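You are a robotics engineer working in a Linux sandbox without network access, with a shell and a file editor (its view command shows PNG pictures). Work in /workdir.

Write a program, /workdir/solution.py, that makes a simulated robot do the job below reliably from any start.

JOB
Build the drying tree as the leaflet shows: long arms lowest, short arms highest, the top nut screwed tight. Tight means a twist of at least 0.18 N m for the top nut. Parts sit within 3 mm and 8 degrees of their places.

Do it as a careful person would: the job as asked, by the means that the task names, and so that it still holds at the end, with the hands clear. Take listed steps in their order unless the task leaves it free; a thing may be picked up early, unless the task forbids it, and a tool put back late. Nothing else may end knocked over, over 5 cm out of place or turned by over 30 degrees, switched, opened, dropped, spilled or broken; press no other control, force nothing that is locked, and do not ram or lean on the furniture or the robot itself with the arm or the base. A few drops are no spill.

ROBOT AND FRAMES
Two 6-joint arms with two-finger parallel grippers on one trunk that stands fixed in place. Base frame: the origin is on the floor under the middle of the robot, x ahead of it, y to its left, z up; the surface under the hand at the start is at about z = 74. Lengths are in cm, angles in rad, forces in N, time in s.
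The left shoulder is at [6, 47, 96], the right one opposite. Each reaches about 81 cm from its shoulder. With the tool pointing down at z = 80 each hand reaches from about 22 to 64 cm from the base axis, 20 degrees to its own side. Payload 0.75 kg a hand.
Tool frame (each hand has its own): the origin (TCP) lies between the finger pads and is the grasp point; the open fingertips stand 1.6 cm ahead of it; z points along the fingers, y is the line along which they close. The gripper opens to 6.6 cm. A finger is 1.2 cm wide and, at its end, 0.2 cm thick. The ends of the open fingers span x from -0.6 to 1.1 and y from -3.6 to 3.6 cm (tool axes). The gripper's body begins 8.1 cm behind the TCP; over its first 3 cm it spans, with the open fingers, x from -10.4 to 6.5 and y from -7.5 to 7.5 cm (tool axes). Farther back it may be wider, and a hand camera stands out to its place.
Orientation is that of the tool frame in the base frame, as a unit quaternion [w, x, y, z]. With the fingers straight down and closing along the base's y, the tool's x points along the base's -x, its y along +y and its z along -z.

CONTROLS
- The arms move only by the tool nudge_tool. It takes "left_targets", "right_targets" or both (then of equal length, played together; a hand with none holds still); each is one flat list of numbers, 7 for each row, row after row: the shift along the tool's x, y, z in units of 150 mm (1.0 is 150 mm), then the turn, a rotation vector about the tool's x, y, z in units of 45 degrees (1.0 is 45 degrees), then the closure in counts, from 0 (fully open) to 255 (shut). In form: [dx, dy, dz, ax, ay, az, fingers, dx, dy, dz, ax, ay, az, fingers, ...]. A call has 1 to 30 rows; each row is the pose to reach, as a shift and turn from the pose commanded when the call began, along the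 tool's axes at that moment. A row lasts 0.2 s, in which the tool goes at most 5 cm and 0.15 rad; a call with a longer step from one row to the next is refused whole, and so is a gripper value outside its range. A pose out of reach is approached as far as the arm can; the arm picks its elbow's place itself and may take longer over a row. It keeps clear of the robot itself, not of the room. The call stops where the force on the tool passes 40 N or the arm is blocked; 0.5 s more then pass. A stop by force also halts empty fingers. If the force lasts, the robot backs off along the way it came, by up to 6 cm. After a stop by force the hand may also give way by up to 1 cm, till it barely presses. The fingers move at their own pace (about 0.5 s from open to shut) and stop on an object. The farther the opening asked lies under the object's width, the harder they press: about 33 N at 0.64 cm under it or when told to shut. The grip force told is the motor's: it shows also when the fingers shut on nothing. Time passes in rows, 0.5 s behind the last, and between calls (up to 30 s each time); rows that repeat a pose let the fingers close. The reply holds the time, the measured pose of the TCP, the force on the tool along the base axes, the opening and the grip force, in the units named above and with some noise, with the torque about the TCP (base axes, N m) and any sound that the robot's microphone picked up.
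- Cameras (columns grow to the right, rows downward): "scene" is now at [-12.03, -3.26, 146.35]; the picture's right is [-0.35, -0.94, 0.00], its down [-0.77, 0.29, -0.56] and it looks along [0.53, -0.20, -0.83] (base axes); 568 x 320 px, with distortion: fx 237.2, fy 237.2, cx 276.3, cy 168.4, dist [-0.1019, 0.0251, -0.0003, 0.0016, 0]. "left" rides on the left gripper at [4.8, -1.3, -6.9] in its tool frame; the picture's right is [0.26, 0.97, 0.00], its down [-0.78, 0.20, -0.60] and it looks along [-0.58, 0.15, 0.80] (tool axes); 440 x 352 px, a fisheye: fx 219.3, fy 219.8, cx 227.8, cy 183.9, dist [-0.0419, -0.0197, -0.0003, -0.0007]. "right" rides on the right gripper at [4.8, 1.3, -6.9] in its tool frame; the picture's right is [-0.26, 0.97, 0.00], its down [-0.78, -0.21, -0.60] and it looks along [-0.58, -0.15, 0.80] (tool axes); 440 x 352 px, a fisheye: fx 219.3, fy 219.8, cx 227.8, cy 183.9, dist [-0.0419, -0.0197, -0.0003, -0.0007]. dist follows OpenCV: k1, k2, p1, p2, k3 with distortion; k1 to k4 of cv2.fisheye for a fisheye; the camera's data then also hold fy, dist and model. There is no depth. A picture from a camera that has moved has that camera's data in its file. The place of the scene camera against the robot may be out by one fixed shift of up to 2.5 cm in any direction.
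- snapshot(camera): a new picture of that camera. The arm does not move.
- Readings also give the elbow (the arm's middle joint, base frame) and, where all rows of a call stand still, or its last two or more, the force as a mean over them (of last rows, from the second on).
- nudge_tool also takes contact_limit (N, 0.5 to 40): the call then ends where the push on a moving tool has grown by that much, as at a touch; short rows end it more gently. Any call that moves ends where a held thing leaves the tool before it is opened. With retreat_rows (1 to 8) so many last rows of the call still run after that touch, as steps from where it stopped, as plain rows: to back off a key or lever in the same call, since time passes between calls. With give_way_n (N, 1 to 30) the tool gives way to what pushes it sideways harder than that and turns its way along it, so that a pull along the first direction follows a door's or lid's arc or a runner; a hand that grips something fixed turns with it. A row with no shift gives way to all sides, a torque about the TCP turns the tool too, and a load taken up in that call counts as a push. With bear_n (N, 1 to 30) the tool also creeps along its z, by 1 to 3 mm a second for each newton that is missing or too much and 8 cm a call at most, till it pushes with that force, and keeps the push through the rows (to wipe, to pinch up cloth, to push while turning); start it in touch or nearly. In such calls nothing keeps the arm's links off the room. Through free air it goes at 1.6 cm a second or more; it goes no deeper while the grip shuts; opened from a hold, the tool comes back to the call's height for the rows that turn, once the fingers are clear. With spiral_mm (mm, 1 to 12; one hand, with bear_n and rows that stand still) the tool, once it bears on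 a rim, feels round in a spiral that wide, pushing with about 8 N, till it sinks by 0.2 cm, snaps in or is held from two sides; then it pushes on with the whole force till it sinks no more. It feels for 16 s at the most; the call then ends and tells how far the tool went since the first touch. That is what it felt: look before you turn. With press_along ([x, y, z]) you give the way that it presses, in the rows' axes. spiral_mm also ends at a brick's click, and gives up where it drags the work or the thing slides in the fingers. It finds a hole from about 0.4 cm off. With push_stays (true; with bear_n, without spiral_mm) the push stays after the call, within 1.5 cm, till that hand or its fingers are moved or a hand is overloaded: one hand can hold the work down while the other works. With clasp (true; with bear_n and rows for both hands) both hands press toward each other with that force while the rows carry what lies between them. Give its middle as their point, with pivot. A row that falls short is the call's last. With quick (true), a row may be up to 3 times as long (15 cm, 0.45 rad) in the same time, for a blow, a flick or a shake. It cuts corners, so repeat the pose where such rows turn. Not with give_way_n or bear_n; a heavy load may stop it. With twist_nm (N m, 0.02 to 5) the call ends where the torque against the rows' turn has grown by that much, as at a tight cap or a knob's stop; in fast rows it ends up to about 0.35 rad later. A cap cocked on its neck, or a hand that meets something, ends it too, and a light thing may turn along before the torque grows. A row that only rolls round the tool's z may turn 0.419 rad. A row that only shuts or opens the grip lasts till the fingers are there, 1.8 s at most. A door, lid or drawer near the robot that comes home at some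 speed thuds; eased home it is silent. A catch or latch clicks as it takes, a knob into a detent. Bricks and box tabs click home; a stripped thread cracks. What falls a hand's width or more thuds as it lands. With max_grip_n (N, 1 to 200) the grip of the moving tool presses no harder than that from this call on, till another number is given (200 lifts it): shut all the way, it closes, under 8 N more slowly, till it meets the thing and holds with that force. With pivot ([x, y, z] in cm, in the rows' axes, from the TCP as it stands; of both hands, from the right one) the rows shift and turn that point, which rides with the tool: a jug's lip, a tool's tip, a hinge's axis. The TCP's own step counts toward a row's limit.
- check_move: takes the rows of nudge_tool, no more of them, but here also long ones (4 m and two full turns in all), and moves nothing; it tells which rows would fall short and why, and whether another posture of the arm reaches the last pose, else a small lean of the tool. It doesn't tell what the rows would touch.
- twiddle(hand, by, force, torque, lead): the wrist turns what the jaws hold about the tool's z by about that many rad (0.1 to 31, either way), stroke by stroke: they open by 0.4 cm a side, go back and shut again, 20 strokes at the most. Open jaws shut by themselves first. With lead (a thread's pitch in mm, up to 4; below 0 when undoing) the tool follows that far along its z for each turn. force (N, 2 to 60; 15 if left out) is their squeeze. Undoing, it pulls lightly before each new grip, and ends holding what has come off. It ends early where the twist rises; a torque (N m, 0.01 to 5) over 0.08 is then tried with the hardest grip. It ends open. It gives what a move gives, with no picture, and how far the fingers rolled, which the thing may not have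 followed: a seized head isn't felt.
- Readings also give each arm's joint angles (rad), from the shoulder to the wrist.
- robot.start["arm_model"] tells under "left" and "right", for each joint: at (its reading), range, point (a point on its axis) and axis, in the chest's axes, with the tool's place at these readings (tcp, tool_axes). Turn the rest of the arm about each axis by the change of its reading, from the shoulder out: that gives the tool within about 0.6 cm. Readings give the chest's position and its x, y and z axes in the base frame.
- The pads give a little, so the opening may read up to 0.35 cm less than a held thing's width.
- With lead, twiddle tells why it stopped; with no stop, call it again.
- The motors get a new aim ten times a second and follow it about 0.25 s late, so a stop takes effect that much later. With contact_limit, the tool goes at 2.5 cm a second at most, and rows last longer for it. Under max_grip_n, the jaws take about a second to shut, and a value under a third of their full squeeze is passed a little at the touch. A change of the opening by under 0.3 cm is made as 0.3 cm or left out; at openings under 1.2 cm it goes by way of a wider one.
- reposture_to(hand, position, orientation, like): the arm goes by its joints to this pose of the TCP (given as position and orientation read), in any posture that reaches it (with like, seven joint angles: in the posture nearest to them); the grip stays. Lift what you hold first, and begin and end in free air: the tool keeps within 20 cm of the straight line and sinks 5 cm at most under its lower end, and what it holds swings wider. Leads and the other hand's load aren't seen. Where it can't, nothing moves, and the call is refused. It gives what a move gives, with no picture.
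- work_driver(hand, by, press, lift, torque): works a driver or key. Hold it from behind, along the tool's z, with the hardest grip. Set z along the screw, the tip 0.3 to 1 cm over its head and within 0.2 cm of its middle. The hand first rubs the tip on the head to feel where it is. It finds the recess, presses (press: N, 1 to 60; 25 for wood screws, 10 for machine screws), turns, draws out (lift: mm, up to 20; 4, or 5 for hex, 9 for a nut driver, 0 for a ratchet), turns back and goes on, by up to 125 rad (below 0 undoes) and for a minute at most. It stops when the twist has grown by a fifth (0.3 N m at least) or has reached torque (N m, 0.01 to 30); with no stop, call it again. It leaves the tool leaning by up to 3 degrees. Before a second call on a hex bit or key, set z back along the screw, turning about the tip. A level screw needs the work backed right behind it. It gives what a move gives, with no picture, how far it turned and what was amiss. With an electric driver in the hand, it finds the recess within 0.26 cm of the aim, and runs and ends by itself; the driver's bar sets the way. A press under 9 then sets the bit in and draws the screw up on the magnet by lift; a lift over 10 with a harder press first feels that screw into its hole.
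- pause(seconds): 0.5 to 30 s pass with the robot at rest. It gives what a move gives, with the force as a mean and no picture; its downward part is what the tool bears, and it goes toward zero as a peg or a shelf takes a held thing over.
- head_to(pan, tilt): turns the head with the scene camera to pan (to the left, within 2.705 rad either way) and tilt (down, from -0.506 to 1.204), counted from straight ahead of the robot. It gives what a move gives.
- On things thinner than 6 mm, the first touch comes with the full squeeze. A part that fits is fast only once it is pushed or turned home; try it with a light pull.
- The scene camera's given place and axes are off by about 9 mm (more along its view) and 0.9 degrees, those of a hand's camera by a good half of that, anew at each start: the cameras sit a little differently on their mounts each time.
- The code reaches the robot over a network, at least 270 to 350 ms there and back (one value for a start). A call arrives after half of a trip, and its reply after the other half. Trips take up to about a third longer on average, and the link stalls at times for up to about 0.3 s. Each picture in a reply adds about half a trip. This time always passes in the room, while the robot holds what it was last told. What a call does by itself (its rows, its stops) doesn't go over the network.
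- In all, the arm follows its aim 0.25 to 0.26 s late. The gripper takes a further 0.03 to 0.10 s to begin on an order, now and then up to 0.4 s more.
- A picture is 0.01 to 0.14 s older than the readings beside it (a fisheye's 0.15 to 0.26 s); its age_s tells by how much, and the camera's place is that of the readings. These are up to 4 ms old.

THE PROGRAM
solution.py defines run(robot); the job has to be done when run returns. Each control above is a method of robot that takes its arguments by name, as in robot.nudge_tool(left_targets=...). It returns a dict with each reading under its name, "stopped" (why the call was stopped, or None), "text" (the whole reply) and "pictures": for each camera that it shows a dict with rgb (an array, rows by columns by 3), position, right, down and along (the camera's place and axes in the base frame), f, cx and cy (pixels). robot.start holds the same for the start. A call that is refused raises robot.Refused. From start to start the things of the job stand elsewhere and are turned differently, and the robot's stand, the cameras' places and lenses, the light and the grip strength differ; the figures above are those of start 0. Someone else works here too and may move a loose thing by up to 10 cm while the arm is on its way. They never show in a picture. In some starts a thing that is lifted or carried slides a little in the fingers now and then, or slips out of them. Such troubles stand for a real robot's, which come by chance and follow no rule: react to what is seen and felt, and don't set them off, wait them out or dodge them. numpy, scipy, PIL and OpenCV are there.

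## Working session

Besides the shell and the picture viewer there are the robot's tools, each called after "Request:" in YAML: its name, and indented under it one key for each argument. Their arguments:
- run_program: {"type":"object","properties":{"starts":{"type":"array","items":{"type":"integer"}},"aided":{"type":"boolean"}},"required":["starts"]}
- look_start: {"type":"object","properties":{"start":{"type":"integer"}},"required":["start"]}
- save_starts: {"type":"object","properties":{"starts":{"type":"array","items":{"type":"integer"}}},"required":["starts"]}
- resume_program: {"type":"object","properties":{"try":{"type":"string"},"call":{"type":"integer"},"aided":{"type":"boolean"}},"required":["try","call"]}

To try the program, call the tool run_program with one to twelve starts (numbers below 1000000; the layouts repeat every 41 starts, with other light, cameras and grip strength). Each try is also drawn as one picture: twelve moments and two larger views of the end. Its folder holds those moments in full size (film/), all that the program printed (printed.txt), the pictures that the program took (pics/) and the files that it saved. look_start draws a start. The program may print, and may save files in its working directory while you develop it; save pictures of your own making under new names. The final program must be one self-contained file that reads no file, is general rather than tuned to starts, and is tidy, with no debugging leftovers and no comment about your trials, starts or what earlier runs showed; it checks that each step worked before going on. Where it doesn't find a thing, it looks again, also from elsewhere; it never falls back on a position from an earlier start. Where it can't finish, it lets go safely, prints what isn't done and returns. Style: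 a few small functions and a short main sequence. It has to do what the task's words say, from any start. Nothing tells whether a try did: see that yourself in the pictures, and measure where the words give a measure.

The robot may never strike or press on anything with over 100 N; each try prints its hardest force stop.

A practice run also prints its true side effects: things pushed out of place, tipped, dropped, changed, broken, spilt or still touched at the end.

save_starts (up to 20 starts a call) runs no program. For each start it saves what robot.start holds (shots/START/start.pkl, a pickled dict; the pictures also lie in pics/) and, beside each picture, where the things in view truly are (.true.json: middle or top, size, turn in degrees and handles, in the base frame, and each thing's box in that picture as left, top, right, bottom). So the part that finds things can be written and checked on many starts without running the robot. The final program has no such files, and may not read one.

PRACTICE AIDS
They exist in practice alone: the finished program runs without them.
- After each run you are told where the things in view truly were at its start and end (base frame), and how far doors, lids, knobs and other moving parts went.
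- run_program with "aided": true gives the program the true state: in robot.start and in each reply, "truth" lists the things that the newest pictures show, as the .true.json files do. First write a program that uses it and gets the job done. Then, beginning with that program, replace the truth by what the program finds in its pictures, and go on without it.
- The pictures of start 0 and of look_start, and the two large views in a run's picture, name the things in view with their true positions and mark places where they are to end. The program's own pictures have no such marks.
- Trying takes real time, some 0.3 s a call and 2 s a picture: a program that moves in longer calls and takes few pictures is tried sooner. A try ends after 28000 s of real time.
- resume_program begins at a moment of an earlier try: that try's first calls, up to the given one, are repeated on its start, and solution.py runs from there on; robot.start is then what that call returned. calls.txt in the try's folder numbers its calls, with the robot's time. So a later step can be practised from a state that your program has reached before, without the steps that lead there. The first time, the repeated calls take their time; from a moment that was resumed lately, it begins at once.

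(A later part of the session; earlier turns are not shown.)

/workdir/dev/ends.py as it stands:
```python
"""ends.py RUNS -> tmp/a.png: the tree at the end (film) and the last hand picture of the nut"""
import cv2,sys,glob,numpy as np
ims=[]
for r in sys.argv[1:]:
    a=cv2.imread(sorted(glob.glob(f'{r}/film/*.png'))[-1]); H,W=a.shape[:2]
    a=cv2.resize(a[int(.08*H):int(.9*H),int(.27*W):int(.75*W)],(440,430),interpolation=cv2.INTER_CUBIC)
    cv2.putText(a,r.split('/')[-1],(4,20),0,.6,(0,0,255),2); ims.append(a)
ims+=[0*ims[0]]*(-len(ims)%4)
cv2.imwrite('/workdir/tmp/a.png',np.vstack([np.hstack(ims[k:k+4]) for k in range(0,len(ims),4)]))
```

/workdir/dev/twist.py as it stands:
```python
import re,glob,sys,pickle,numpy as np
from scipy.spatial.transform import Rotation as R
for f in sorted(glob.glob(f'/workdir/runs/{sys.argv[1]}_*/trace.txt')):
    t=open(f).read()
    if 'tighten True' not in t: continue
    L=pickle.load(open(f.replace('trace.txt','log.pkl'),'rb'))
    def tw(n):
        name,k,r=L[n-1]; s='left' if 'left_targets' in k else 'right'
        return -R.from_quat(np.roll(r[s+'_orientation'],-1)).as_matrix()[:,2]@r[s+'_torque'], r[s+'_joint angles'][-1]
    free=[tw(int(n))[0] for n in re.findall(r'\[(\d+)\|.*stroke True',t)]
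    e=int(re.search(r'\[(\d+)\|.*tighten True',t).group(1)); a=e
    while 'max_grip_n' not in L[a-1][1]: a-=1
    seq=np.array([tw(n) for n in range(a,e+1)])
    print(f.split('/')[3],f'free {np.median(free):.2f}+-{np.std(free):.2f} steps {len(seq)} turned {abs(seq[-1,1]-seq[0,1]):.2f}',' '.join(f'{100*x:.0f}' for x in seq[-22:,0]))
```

```bash
cd /workdir && grep TROUBLE runs/046_*/trace.txt; python3 dev/twist.py 046; python3 dev/ends.py runs/046_start*
```

```text
runs/046_start222/trace.txt:[468|1006s|157c] TROUBLE NoWay: there is no room to put the short arm down  <build add_part clear_away set_down best_spot>
runs/046_start222/trace.txt:[469|1006s|160c] TROUBLE NoWay: there is no room to put the short arm down  <build recover recover set_down best_spot>
runs/046_start222/trace.txt:[470|1006s|162c] TROUBLE NoWay: there is no room to put the short arm down  <build recover recover set_down best_spot>
runs/046_start222/trace.txt:[471|1006s|165c] TROUBLE NoWay: there is no room to put the short arm down  <build recover recover set_down best_spot>
runs/046_start222/trace.txt:[472|1006s|168c] TROUBLE NoWay: there is no room to put the short arm down  <build recover recover set_down best_spot>
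runs/046_start222/trace.txt:[473|1006s|170c] TROUBLE NoWay: there is no room to put the short arm down  <build recover recover set_down best_spot>
runs/046_start224/trace.txt:[811|1645s|192c] TROUBLE Dropped: the medium arm has slipped from the right hand  <build add_part fetch hand_over travel follow play>
runs/046_start250/trace.txt:[1080|2276s|250c] TROUBLE Dropped: the short arm has slipped from the right hand  <build add_part fetch lift glide shift play>
runs/046_start264/trace.txt:[509|1050s|142c] TROUBLE Dropped: the long arm has slipped from the left hand  <build add_part fetch hand_over travel follow play>
runs/046_start273/trace.txt:[363|772s|114c] TROUBLE Lost: the post does not go onto the foot  <build add_part>
046_start210 free 0.09+-0.02 steps 30 turned 0.42 24 21 20 32 27 30 26 28 29 31 35 34 34 35 38 33 42 39 41 40 49 46
046_start222 free 0.11+-0.02 steps 23 turned 0.31 9 14 17 22 17 25 26 27 25 30 30 28 36 30 35 32 40 39 40 41 45 50
046_start224 free 0.10+-0.03 steps 23 turned 0.32 13 12 17 17 21 22 27 28 32 31 27 32 34 38 37 39 38 44 38 41 48 47
046_start248 free 0.08+-0.02 steps 24 turned 0.33 8 11 15 19 19 22 27 27 28 27 30 28 37 30 38 35 36 40 38 39 44 43
046_start250 free 0.08+-0.02 steps 26 turned 0.36 13 20 22 21 26 28 27 29 32 36 34 34 34 36 34 36 38 39 40 41 43 43
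046_start255 free 0.09+-0.02 steps 25 turned 0.34 17 16 17 22 25 24 28 25 29 34 32 32 37 37 37 34 36 38 43 39 44 47
046_start264 free 0.11+-0.01 steps 25 turned 0.35 13 11 17 13 20 21 27 28 29 34 35 32 34 33 36 41 36 38 42 41 48 47
046_start273 free 0.10+-0.02 steps 25 turned 0.34 16 15 17 19 20 29 28 28 29 31 33 34 31 36 36 36 36 36 38 39 43 45
046_start64 free 0.09+-0.02 steps 24 turned 0.32 8 11 17 11 17 26 27 24 30 33 31 33 33 36 38 34 37 42 40 39 46 44
```

View /workdir/tmp/a.png

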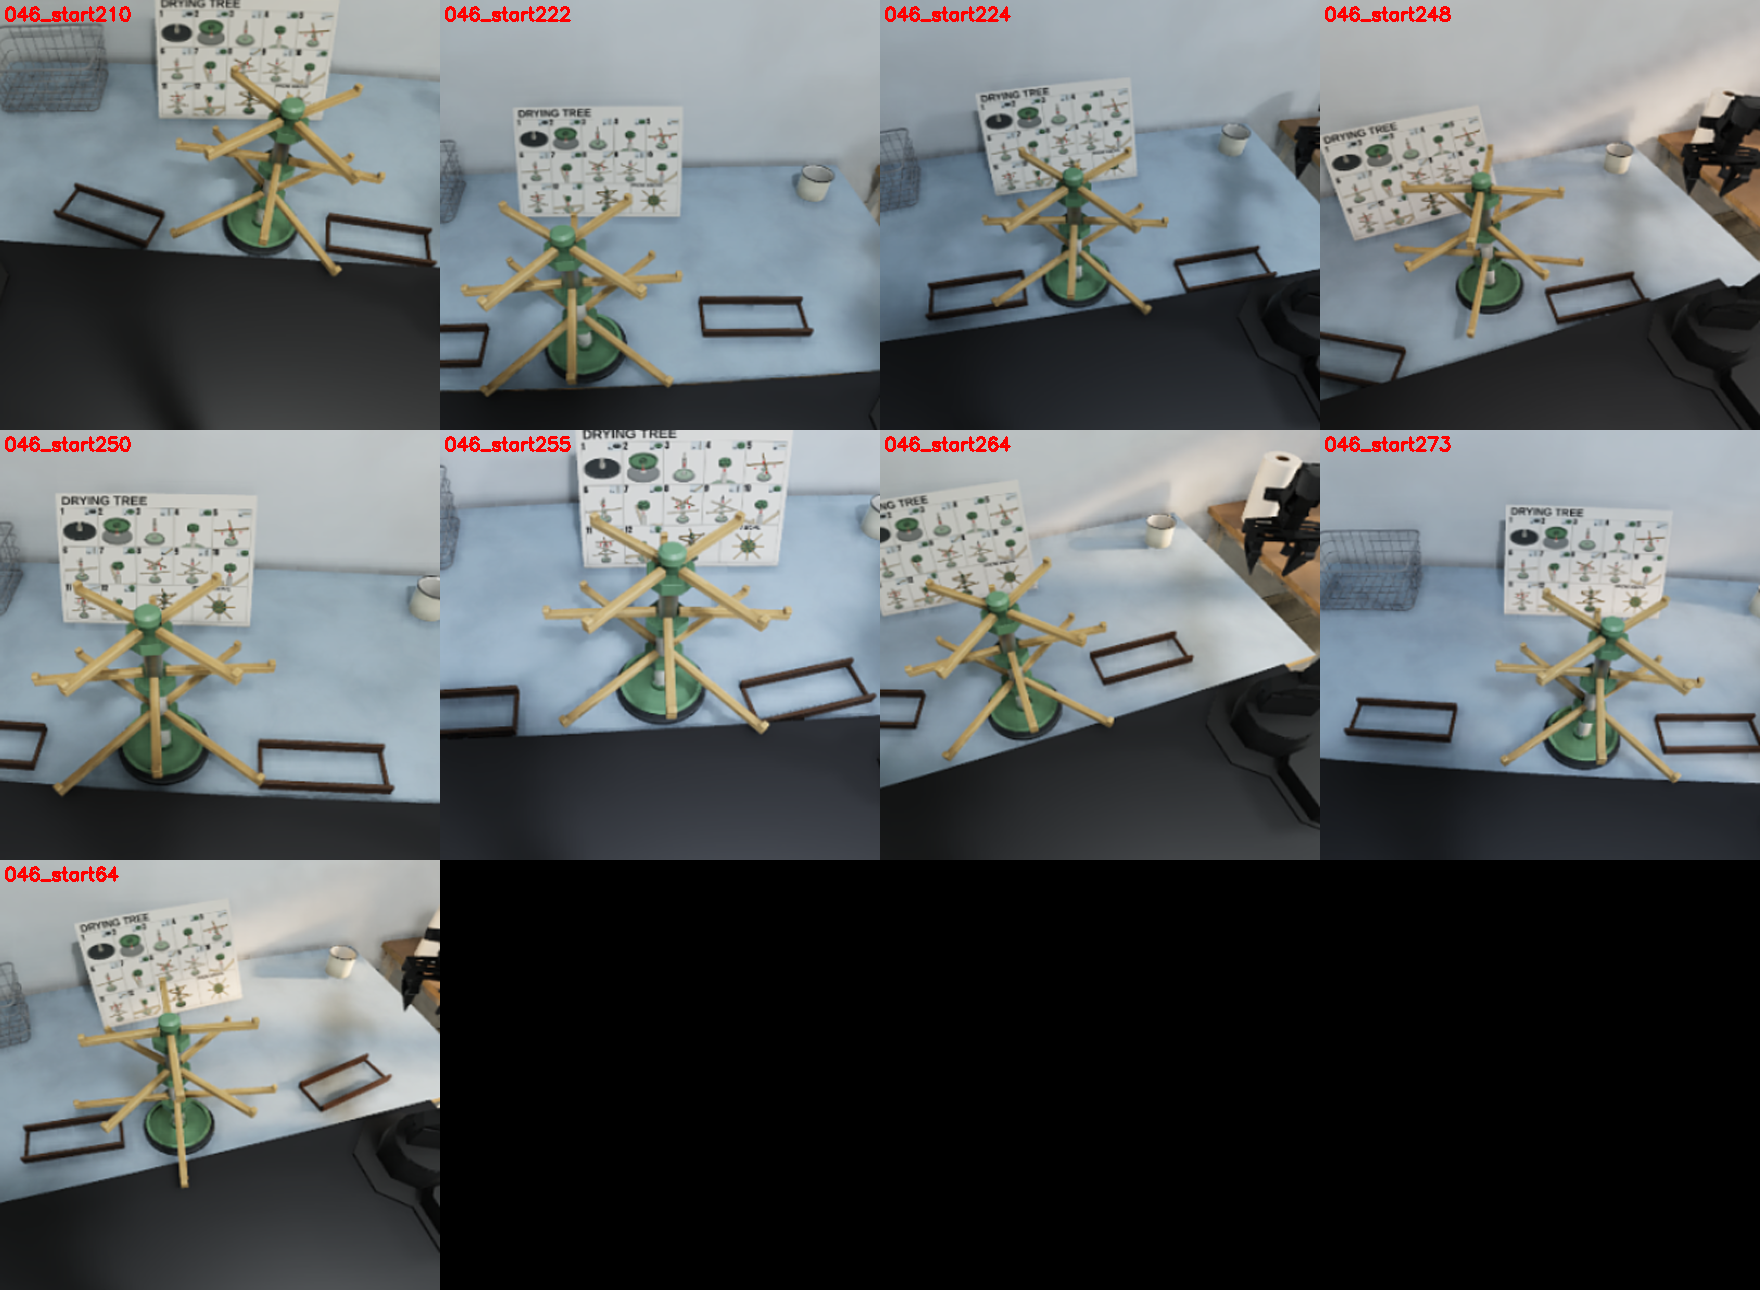

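```bash
cd /workdir && cat dev/tr.sh; grep -n -v "^\[.*\]       " runs/046_start222/trace.txt | sed -n 1,110p | cut -c1-190
```

```text
#!/bin/bash
awk -F'[][|]' -v a=$2 -v b=$3 '$2>=a && $2<=b' /workdir/runs/$1/trace.txt | sed -E 's/\|[0-9]+s\|[0-9]+c\] +/] /; s/  +/ /g' | cut -c1-${4:-170}
1:[89|195s|66c] surveyed, missing {}
2:[89|195s|66c] 1 foot
3:[89|195s|75c]   site [31.12  7.87  0.18] from [50.75  6.79 -0.02]
4:[89|195s|75c]   take medium arm@33,-1,75(up -0.0) left tilt 0 w1.2 - at [11.8  0.2  0.6]
8:[103|252s|77c]     taken pad off [-0.01  0.03 -0.  ] turn [ 0.  -0.3  0. ] w 1.08
11:[122|297s|83c]   put medium arm@53,50,75(up 0.0)
12:[122|297s|83c]   take foot@51,7,77 left tilt 11 w2.6 fit at [-0.   0.   2.2]
16:[139|330s|85c]     taken pad off [-0.   -0.06  0.02] turn [ 0.  -0.5 -0. ] w 2.57
19:[156|363s|87c]   dragged to [44.25  7.04  0.02] goal [44.21  7.15  0.05]
20:[156|363s|87c]   take foot@44,7,77 left tilt 1 w2.6 fit at [0.  0.  2.2]
24:[172|395s|89c]     taken pad off [-0.   -0.09 -0.02] turn [-0.  -0.3  0. ] w 2.57
27:[188|421s|91c]   dragged to [37.38  7.52  0.03] goal [37.68  7.45  0.1 ]
28:[188|421s|91c]   take foot@37,7,77 left tilt 1 w2.6 fit at [0.  0.  2.2]
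32:[205|456s|93c]     taken pad off [-0.   -0.18  0.1 ] turn [-0.   0.2  0. ] w 2.57
35:[221|482s|94c]   dragged to [31.17  7.86  0.03] goal [31.12  7.87  0.18]
36:[221|482s|94c] 2 dish
37:[224|493s|95c]   take nut@55,-45,76 right tilt 0 w3.3 - at [0.  0.  2.6]
41:[237|516s|98c]     taken pad off [-0.06  0.   -0.1 ] turn [ 0.  -0.4  0. ] w 3.19
44:[252|562s|115c]   put nut@28,-5,76
45:[254|573s|118c]   take dish@56,31,75 left tilt 0 w3.6 fit at [0.  0.  1.3]
49:[268|597s|119c]     taken pad off [-0.06  0.   -0.02] turn [ 0.  -0.2  0. ] w 3.48
52:[284|630s|121c]   lined up left tilt 1 room 0.68
53:[284|630s|121c]     base moved [0.05 0.23 0.06] [ 0.2 -0.2  0.1] tilt [-0.1  0.1] share 0.62/3
54:[287|637s|121c]     thread True pecks 1 -32,-22,-97 >-34,-30,-168
55:[291|645s|121c]     thread True pecks 1 5,-1,-9 >10,-2,-173
56:[291|645s|121c]     slid [ 0.1  -0.02  0.07] [ 0.1 -0.  -0.1] F [ 1.32 -0.87  1.59]
57:[295|651s|122c]     height left -0.06 share 0.93 views 1
58:[295|651s|122c] 3 post
59:[297|660s|122c]   take post@53,-14,80 right tilt 11 w1.2 fit at [-0.   0.   9.5]
63:[314|690s|124c]     taken pad off [0.09 0.   0.01] turn [0.  0.8 0. ] w 1.08
66:[326|712s|125c]   lined up right tilt 12 room 0.34
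67:[326|712s|125c]     base moved [-0.2  -0.42  0.26] [ 0.1  0.5 -0.7] tilt [0.3 0. ] share 0.86/3
68:[329|718s|125c]     thread True pecks 1 -18,-2,-91 >-26,-4,-147
69:[335|730s|125c]     slid [0.19 0.12 0.02] [ 0.3 -0.5 -0.4] F [3.4 6.8 9.7]
70:[339|736s|126c]     height left 0.06 share 0.78 views 1
71:[339|736s|126c] 4 hub
72:[339|736s|127c]   take hub@49,-35,75 right tilt 11 w5.9 fit at [0.  0.  1.2]
76:[354|765s|128c]     taken pad off [0.02 0.02 0.01] turn [-0.  -0.3  0. ] w 5.81
79:[366|789s|129c]   lined up right tilt 13 room 0.30
80:[366|789s|129c]     base moved [0.28 0.37 0.05] [ 1.1 -0.5 -0. ] tilt [ 0.7 -1.1] share 0.84/3
81:[372|801s|129c]     thread True pecks 1 27,4,-40 >26,11,-136
82:[390|839s|129c]     slid [0.1  0.16 0.02] [0.4 0.1 0.4] F [1.7 2.7 6.3]
83:[394|845s|129c]     height left 0.02 share 0.71 views 1
84:[394|845s|130c] 5 long arm
85:[397|855s|130c]   take nut@28,-5,76 left tilt 0 w3.3 - at [-0.   0.   2.6]
89:[412|886s|131c]     taken pad off [ 0.15  0.15 -0.01] turn [ 0.  -0.4  0. ] w 3.24
92:[425|922s|143c]   put nut@51,19,76
93:[425|922s|144c]   take long arm@34,30,77 left tilt 1 w1.2 - at [5.5 0.  0.8]
97:[440|951s|146c]     taken pad off [-0.1   0.   -0.06] turn [ 0.  -0.5  0. ] w 1.08
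100:[451|978s|153c]   put long arm@58,28,75
101:[451|978s|153c]   take short arm@33,26,75(up -0.0) left tilt 4 w1.2 - at [8.8 0.3 0.6]
105:[466|1004s|155c]     taken pad off [-0.14 -0.14  0.  ] turn [ 0.  -0.7  0. ] w 1.08
107:[468|1006s|157c] TROUBLE NoWay: there is no room to put the short arm down  <build add_part clear_away set_down best_spot>
109:[469|1006s|160c] TROUBLE NoWay: there is no room to put the short arm down  <build recover recover set_down best_spot>
111:[470|1006s|162c] TROUBLE NoWay: there is no room to put the short arm down  <build recover recover set_down best_spot>
113:[471|1006s|165c] TROUBLE NoWay: there is no room to put the short arm down  <build recover recover set_down best_spot>
115:[472|1006s|168c] TROUBLE NoWay: there is no room to put the short arm down  <build recover recover set_down best_spot>
117:[473|1006s|170c] TROUBLE NoWay: there is no room to put the short arm down  <build recover recover set_down best_spot>
120:[490|1066s|179c]   put short arm@47,32,75(up 0.0)
121:[552|1199s|195c]   tree moved [ 0.01 -0.09 -0.17] [0.  0.  0.8] share 0.82/5
122:[552|1199s|195c]   looked again, missing {}
123:[552|1199s|195c] 5 long arm
124:[552|1199s|197c]   take long arm@29,-11,75(up 0.0) right tilt 0 w1.2 - at [14.8  0.3  0.6]
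128:[566|1238s|199c]     taken pad off [ 0.11 -0.    0.  ] turn [0.  0.5 0. ] w 1.08
131:[574|1254s|201c]   take long arm@32,-13,84(up 0.9) left tilt 21 w1.2 fit at [0.5 0.  0.8]
135:[589|1282s|202c]     taken pad off [ 0.11  0.   -0.2 ] turn [0.  0.3 0. ] w 1.1
136:[594|1294s|202c]   handover True
139:[605|1316s|204c]   lined up left tilt 12 room 0.80
140:[605|1316s|204c]     base moved [ 0.1  -0.01 -0.08] [ 0.4  0.3 -0.4] tilt [-0.1 -0.3] share 0.76/3
141:[609|1324s|204c]     thread True pecks 1 6,-10,-39 >25,-2,-157
142:[610|1326s|204c]     slid [ 0.16 -0.06  0.03] [-0.7  0.  -0. ] F [ 2.34 -3.17  7.27]
143:[614|1332s|204c]     height left 0.23 share 0.82 views 1
144:[618|1337s|205c]     height left 0.08 share 0.80 views 3
145:[618|1337s|205c] 6 long arm
146:[618|1337s|206c]   take long arm@34,33,77 left tilt 12 w1.2 fit at [0.5 0.  0.8]
150:[633|1366s|208c]     taken pad off [-0.05  0.   -0.04] turn [ 0.  -0.6  0. ] w 1.08
153:[643|1386s|209c]   lined up left tilt 11 room 0.71
154:[643|1386s|209c]     base moved [-0.43 -0.02 -0.02] [ 0.5 -1.4 -0.4] tilt [0.5 1.1] share 0.74/3
155:[646|1393s|209c]     thread True pecks 1 4,2,-53 >11,13,-99
156:[647|1394s|209c]     slid [0.27 0.05 0.03] [ 0.2 -0.1 -0.3] F [ 2.75 -6.05  1.24]
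157:[651|1400s|210c]     height left -0.08 share 0.77 views 1
158:[651|1400s|210c] 7 long arm
159:[651|1400s|210c]   take long arm@58,28,75 left tilt 6 w1.2 fit at [0.5 0.  0.8]
163:[666|1429s|212c]     taken pad off [-0.05  0.    0.06] turn [ 0.  -0.8  0. ] w 1.08
166:[676|1447s|213c]   lined up left tilt 2 room 0.66
167:[676|1447s|213c]     base moved [ 0.26 -0.09 -0.04] [-0.8  1.5  1.6] tilt [ 0.  -0.6] share 0.78/3
168:[679|1453s|213c]     thread True pecks 1 -10,10,-80 >-4,10,-134
169:[680|1455s|213c]     slid [ 0.06  0.19 -0.08] [-0.2  0.1  0.3] F [ 3.72 -7.71  2.01]
170:[684|1460s|214c]     height left 0.11 share 0.81 views 1
171:[684|1460s|214c] 8 long arm
172:[686|1468s|214c]   take long arm@39,-18,77 right tilt 0 w1.2 - at [14.8  0.   0.8]
176:[701|1499s|216c]     taken pad off [ 0.12 -0.    0.09] turn [ 0. -0.  0.] w 1.08
179:[705|1506s|217c]   take long arm@36,-13,90 left tilt 29 w1.2 - at [3.  0.  0.8]
183:[722|1540s|219c]     taken pad off [ 0.23 -0.    0.04] turn [-0.  -0.8 -0. ] w 1.08
184:[728|1555s|220c]   handover True
187:[732|1565s|221c]   take long arm@51,-17,97(up -0.7) right tilt 6 w1.2 - at [11.5 -0.   0.4]
191:[747|1594s|223c]     taken pad off [0.09 0.   0.17] turn [-0.  -1.1  0. ] w 1.08
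192:[753|1610s|223c]   handover True
195:[757|1620s|226c]   take long arm@44,-0,106(up 0.9) left tilt 51 w1.2 fit at [0.5 0.  0.8]
199:[771|1647s|228c]     taken pad off [-0.08  0.   -0.08] turn [ 0.  -2.1  0. ] w 1.1
200:[777|1663s|228c]   handover True
203:[787|1687s|230c]   lined up left tilt 23 room 0.29
204:[787|1687s|230c]     base moved [-0.06  0.46  0.07] [-1.2  0.1 -1.1] tilt [ 0.8 -1.5] share 0.71/3
205:[790|1693s|230c]     thread True pecks 1 17,-12,-107 >12,-7,-156
206:[791|1695s|230c]     slid [0.05 0.01 0.02] [-0.1  0.  -0.1] F [ 0.51 -1.82  4.52]
207:[795|1701s|230c]     height left 1.07 share 0.75 views 1
208:[799|1706s|231c]     height left -0.02 share 0.74 views 3
209:[799|1706s|231c] 9 post
210:[802|1720s|232c]   take post@60,-16,80 right tilt 23 w1.2 fit at [-0.   0.   9.5]
214:[818|1750s|234c]     taken pad off [-0.06  0.   -0.16] turn [0.  0.1 0. ] w 1.08
```

```bash
cd /workdir && cat src/p8c_planning.py
```

```text
# ------------------------------------------------------------------ planning the tree and the room for it

HANDOVER, HOPELESS = 2.0, 9.0  # the strain of passing a part on, and of having to put it down again
SLACK = 0.35  # how much of the planned margins a part's true seat in the jaws may use up


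def seating(tree, kind):
    """The part of a tree that the next one of a kind goes onto, and the places on it that are still free."""
    base = [part for part in tree if part.kind in (["hub"] if "arm" in kind else ["foot", "post", "top post"])][-1]
    return base, [place for place in places_on(base, kind)
                  if all(length(gap(part.T, base.T @ place)[:3]) > 1 for part in tree if part.kind == kind)]


def completed(tree):
    """The tree as it will be."""
    tree = list(tree)
    for kind in ORDER[len(tree):]:
        base, places = seating(tree, kind)
        tree.append(Part(kind, base.T @ places[0]))
    return tree


def handy(hand, part, foot):
    """Whether a hand is near enough to the foot to fit a part; an arm it can always pass on."""
    return "arm" in part.kind or length((foot.T[:3, 3] - hand.shoulder)[:2]) < {"nut": 49, "dish": 69}.get(part.kind, 62)


def lifting_room(scene, part):
    """For some ways to lift a part straight up if no other lay about: the hand, and the balls that it passes through."""
    if getattr(part, "lifted_from", None) is not part.T:
        ways, part.lifted_from, part.rooms = pickings(scene.imagined(without=scene.loose), part), part.T, []
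        for hand in scene.hands:
            own = [grip for _, its_hand, grip in ways if its_hand is hand]
            for grip in own[:6] + own[6::len(own) // 18 + 1]:
                T = part.T @ inverse(grip.hold)
                tools = [backed(T, 4.5), *(raised(T, height) for height in (0, 4, 8, 12))]
                balls = [hand.balls(joints_for(hand.side, tool), min(grip.width + SPARE, OPEN)) for tool in tools]
                part.rooms.append((hand, np.vstack([np.r_[some[:-14:2], some[-14:-3]] for some in balls])))
    return part.rooms


def shut_in(scene, parts, tree):
    """Those of some parts that a tree would keep from being lifted straight up by a hand that can use them."""
    bulk = Bulk(tree)

    def free(part):
        rising = np.vstack([part.skin[::2] + height * UP for height in np.arange(0, 16, 1.5)])
        return bulk.distance(rising).min() > 0.7 and any(
            handy(hand, part, tree[0]) and (bulk.distance(room[:, :3]) - room[:, 3]).min() > 1.1 for hand, room in part.rooms)

    return [part for part in parts if lifting_room(scene, part) and not free(part)]


def next_places(scene, kind):
    """The base for the next part of a kind, and those places on it that shut in the fewest of its fellows."""
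    built = scene.planned[:ORDER.index(kind, len(scene.tree))]
    base, places = seating(built, kind)
    if "arm" in kind and base in scene.tree:
        fellows = [part for part in scene.loose if part.kind == kind]
        harm = [len(shut_in(scene, fellows, built + [Part(kind, base.T @ place)])) for place in places]
        places = [place for place, count in zip(places, harm) if count == min(harm)]
    return base, places


def fitting(scene, hand, kind, seat, grip, hold, slack=0.0):
    """The strain of fitting a part that is held so on a seat (a base and places), and the easiest of those places."""
    base, places = seat
    goals = [base.T @ place for place in places]
    total, k = placing(Space(scene, hand, [hand.fellow.held], NOTHING), grip, hold, goals, mouths_of(base, kind)[0], slack)
    return (total if grip.fits else np.inf), places[k]


def fitting_grips(scene, kind):
    """For each hand the grips with which it can fit the next part of a kind, easiest first, with their strain."""
    seat, found = next_places(scene, kind), {}
    for hand in scene.hands:
        strains = [(grip, fitting(scene, hand, kind, seat, grip, grip.hold)[0]) for grip in grips(kind) if grip.fits]
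        found[hand] = dict(sorted((pair for pair in strains if pair[1] < np.inf), key=lambda pair: pair[1]))
    return found


def rating(scene, kind):
    """A function that tells how much work is left once a hand has a part of this kind in some grip."""
    usable = fitting_grips(scene, kind)

    @cache
    def ranking(hand, passes):
        return sorted((grip for grip in grips(kind) if work(hand, grip, passes) < HOPELESS), key=lambda grip: work(hand, grip, passes))

    @cache
    def work(hand, grip, passes=2 * ("arm" in kind)):
        if grip in usable[hand] or not passes:
            leaning = max(0.72 + grip.hold[2, 2], 0) + 0.6 * (not grip.stands)  # it is easiest to stand up from above
            return usable[hand].get(grip, HOPELESS + 8 * leaning)
        return next((HANDOVER + work(hand.fellow, taken, passes - 1) for taken in ranking(hand.fellow, passes - 1)
                     if room_between(hand, grip.hold, grip.width, taken) > 1.3), HOPELESS)

    return work


# ------------------------------------------------------------------ moving loose parts

def covered(scene, part):
    rising = np.vstack([part.skin + height * UP for height in np.arange(0.7, 4, 0.7)])
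    return Bulk([other for other in scene.parts if other is not part]).distance(rising).min() < -0.2


def liftings(scene, parts, work=lambda hand, grip: 0):
    """The ways to lift one of some parts, best first; a way that has been tried counts as worse."""
    ways = [(total + work(hand, grip) + scene.tries[part, hand, grip] + 0.5 * scene.tries[part, hand], hand, part, grip)
            for part in parts if not covered(scene, part) for total, hand, grip in pickings(scene, part)]
    return sorted(ways, key=lambda way: way[0])


def lift(scene, ways, parts):
    """Picks a part up in the best of some ways; if there is none, picks up what is in the way of the parts."""
    if not ways:
        others = [part for part in scene.loose if part.kind != "foot" and part not in parts]
        near = sorted(others, key=lambda part: Bulk(parts).distance(part.skin).min())[:5]
        groups = [[part] for part in near] + [near[:count] for count in range(2, 6)]
        ways = next(filter(None, (liftings(scene.imagined(without=group), parts) and liftings(scene, group) for group in groups)), [])
    if not ways:
        raise NoWay(f"no hand can get at the {parts[0].kind}")
    _, hand, part, grip = ways[0]
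    take_from_table(scene, hand, part, grip)
    hand.glide(raised(hand.tool, 3.5), speed=0.8)


def free_spots(scene, hand, margin):
    """Places for the held part that the hand reaches, clear of all things and of the planned tree: (strain, part there)."""
    kind, chance, space = hand.held.kind, scene.chance, Space(scene, hand, other=NOTHING)
    empty, planned, ways = space.fitted(hand.width + SPARE), Bulk(scene.planned), rests(kind)
    for _ in range(8000):
        yaw, roll = chance.uniform(-np.pi, np.pi, 2) * [1, "arm" not in kind]
        part = Part(kind, pose(chance.uniform((26, -58, 0), (64, 58, 0)), yaw * UP) @ ways[chance.integers(len(ways))] @ spin(2, roll))
        T, skin = part.T @ inverse(hand.hold), part.skin
        if T[2, 2] < 0 and hand.room(joints_for(hand.side, T)) > 0.08 and skin[:, 0].min() > 25 and abs(skin[:, 1]).max() < 59:
            room = min(space.bulk.distance(skin).min(), planned.distance(skin).min(), space.gaps(layer(0, skin), table=False).min())
            if room > margin and (total := strain(empty, (T, backed(T, 3.5), raised(T, 3)), (0.05, 0.7, 0.7))) < np.inf:
                yield total + 0.25 * max(7 - room, 0) + 0.01 * length(part.middle - hand.held.middle) + 5 * part.fallen, part


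def hindrance(scene, part):
    """How much a part would be in the way of lifting the loose ones; one that it shuts in altogether counts as 1."""
    bulk, near = Bulk([part]), [other for other in scene.loose if other.kind != "foot" and length(other.middle - part.middle) < 28]
    return sum(np.mean([(bulk.distance(room[:, :3]) - room[:, 3]).min() < 1.1 for _, room in other.rooms]) ** 2
               for other in near if lifting_room(scene, other))


def best_spot(scene, hand):
    """Where the held part is out of the way and easy to fetch when its turn comes, or else easy for the other hand to move on."""
    kind, work = hand.held.kind, rating(scene, hand.held.kind)
    stage = scene.planned[:len(ORDER) - 1 - ORDER[::-1].index(kind)]
    now, then = scene.imagined(without=[hand.held]), scene.imagined(stage[len(scene.tree):], [hand.held])

    def fetching(part):
        later = not shut_in(then, [part], stage)
        return 5 * (not later) + min([way[0] for way in liftings(then if later else now, [part], work)], default=20)

    for margin in (2, 0.7):
        if spots := sorted(itertools.islice(free_spots(scene, hand, margin), 200), key=lambda spot: spot[0]):
            across = sorted(spots, key=lambda spot: spot[0] + 0.2 * length(spot[1].middle - hand.fellow.shoulder))
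            spots = sorted(spots[:60], key=lambda spot: spot[0] + 4 * hindrance(scene, spot[1]))
            outside = itertools.islice((spot for spot in spots if not shut_in(then, [spot[1]], stage)), 10)
            return min([*outside, *across[:8]], key=lambda spot: spot[0] + 4 * hindrance(scene, spot[1]) + fetching(spot[1]))[1].T
    raise NoWay(f"there is no room to put the {kind} down")


def set_down(scene, hand):
    """Puts the held part on the table."""
    part = hand.held
    park(scene, hand.fellow)
    check_hold(scene, hand, [scene.look(hand)])
    goal = raised(best_spot(scene, hand), 0.05)
    travel(scene, hand, joints_for(hand.side, raised(goal, 3) @ inverse(hand.hold)))
    check_hold(scene, hand, [scene.look(hand)])
    hand.glide(raised(goal, 0.6), hand.hold)
    hand.settle(goal, hand.hold)
    let_go(hand, SPARE)
    part.T = raised(goal, -0.05)


def clear_away(scene, in_the_way):
    """Sets parts aside for as long as a function names some that are in the way; none is moved more than thrice."""
    while parts := [part for part in in_the_way() if scene.tries[part] < 3]:
        ways = sorted(liftings(scene, parts), key=lambda way: not handy(way[1], way[2], scene.planned[0]))
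        scene.tries.update([ways[0][2]] if ways else parts)
        with suppress(NoWay):
            lift(scene, ways, parts)
        if scene.holder:
            set_down(scene, scene.holder)


def fetch(scene, kind):
    """Gets a part of this kind into a hand that can fit it; those that the tree would shut in come first."""
    for _ in range(10):
        hand = scene.holder
        if hand is None:
            parts, work = [part for part in scene.loose if part.kind == kind], rating(scene, kind)
            if not parts:
                raise Trouble(f"no {kind} has been found")
            lift(scene, liftings(scene, shut_in(scene, parts, scene.planned), work) or liftings(scene, parts, work), parts)
        elif hand.held.kind != kind:
            set_down(scene, hand)
        elif fitting(scene, hand, kind, next_places(scene, kind), hand.grip, hand.hold, SLACK)[0] < np.inf:
            return hand
        elif not ("arm" in kind and hand_over(scene, hand, partial(rating(scene, kind), hand.fellow))):
            set_down(scene, hand)
    raise Trouble(f"the {kind} cannot be taken so that it can be fitted")


# ------------------------------------------------------------------ the foot's site

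REACH = 46.5  # how far from its shoulder a hand can turn the nut on the finished tree


def off_site(foot, site):
    """The shift and the turn that take the foot to a site; an eighth of a turn more or less serves as well."""
    x, y, *_, turn = gap(foot.T, site)
    return np.array([x, y, 0, 0, 0, (turn + np.pi / 8) % (np.pi / 4) - np.pi / 8])


def way_to(foot, site):
    """The foot at some points of the straight way to a site."""
    way = off_site(foot, site)
    return [Part("foot", nudged(foot.T, foot.T[:3, 3], way * share)) for share in np.linspace(1, 0, int(length(way[:2]) / 3) + 1, False)]


def on_the_way(scene, way):
    """The loose parts that the foot, or the hand on it, would meet on a way."""
    bulk = Bulk(way)
    return [part for part in scene.loose
            if part.kind != "foot" and bulk.distance(part.skin).min() < (2 if "post" in part.kind else 0.8)]


def choose_site(scene, foot):
    """Where the foot is to stand: within a hand's reach for the nut, no arm pointing at its shoulder, little to clear away."""
    sites, space = [], Space(scene.imagined(without=scene.parts), scene.hands[0], other=NOTHING)
    for hand, far, bearing in itertools.product(scene.hands, (REACH, REACH - 1.5, REACH - 3), np.arange(0.3, 1.1, 0.025)):
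        bearing *= MIRROR[hand.side][1, 1]
        place = hand.shoulder[:2] + far * spin(2, bearing)[:2, 0]
        for yaw in bearing + np.array([1, 3]) * np.pi / 8:
            turn = (yaw - screw(foot.T)[5] + np.pi / 4) % (np.pi / 2) - np.pi / 4
            site = pose((*place, TABLE), (screw(foot.T)[5] + turn) * UP)
            way = way_to(foot, site)
            if place[0] > 30.5 and space.gaps(np.array([(*part.T[:2, 3], TABLE + 1, 8) for part in way]), table=False).min() > 0.5:
                sites.append((0.04 * length(place - foot.T[:2, 3]) + 0.7 * abs(turn)
                              + 0.12 * length(place - hand.fellow.shoulder[:2]) + 2 * (hand.side == "left"), site))
    best = (np.inf, None)
    for cost, site in sorted(sites, key=lambda pair: pair[0]):
        if cost < best[0]:
            tree, others = completed([Part("foot", site)]), [part for part in scene.loose if part.kind not in ("foot", "dish")]
            early = [part for part in others if part.kind == "long arm"]
            moved = {*on_the_way(scene, way_to(foot, site)), *shut_in(scene, early, tree[:4]),
                     *shut_in(scene, [part for part in others if part not in early], tree)}
            best = min(best, (cost + sum(3 if "arm" in part.kind and part.T[2, 2] > 0.9 else 1 for part in moved), site),
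                       key=lambda pair: pair[0])
    if best[1] is None:
        raise NoWay("the foot cannot be slid to within reach")
    return best[1]


def drag(scene, foot, goal):
    """Slides the foot, which is too heavy to carry, by its collar; the jaws close along the way that it goes."""
    way, ways = gap(foot.T, goal), []
    for total, hand, grip in pickings(scene, foot):
        start, end = foot.T @ inverse(grip.hold), goal @ inverse(grip.hold)
        total += strain(Space(scene, hand, [foot], NOTHING).fitted(grip.width + SPARE), (end, backed(end, 3.5)), (0.05, 0.7))
        if total < np.inf and abs(joints_for(hand.side, start) - joints_for(hand.side, end)).max() < 1.5:
            ways.append((total + 3 * abs(start[:3, 0] @ unit(way[:3])) + 0.3 * scene.tries[foot, hand, grip], hand, grip))
    if not ways:
        raise NoWay("no hand can slide the foot")
    _, hand, grip = min(ways, key=lambda way: way[0])
    take_from_table(scene, hand, foot, grip)
    start, pull = foot.T, 4 * UP + 3 * unit(way[:3])
    way = gap(start, goal) * [1, 1, 1, 1, 1, 1.6]  # the pads slip on the collar as they turn it
    for share in [*np.linspace(0, 1, int(max(length(way[:3]) / 1.3, abs(way[5]) / 0.1)) + 2)[1:], 1, 1, 1]:
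        to = nudged(start, start[:3, 3], way * share)
        aim = joints_for(hand.side, to @ inverse(hand.hold))
        aim += FRICTION * np.sign(aim - hand.q) + hand.effort(pull, hand.hold)
        hand.play(np.linspace(hand.q + hand.lead, aim, 6)[1:], pressing=True)
        miss = gap(foot.T, to)[:3] * [1, 1, 0]
        pull = (pull + miss).clip(-16, 16)
        if share == 1 and length(miss) < 0.4:
            break
    let_go(hand, SPARE)
    foot.T = pose((*foot.T[:2, 3], TABLE), screw(foot.T)[5] * UP)
    examine(scene, hand, foot, leeway((0.6, 0.6, 0.2), (0.005, 0.005, 0.3)))
```

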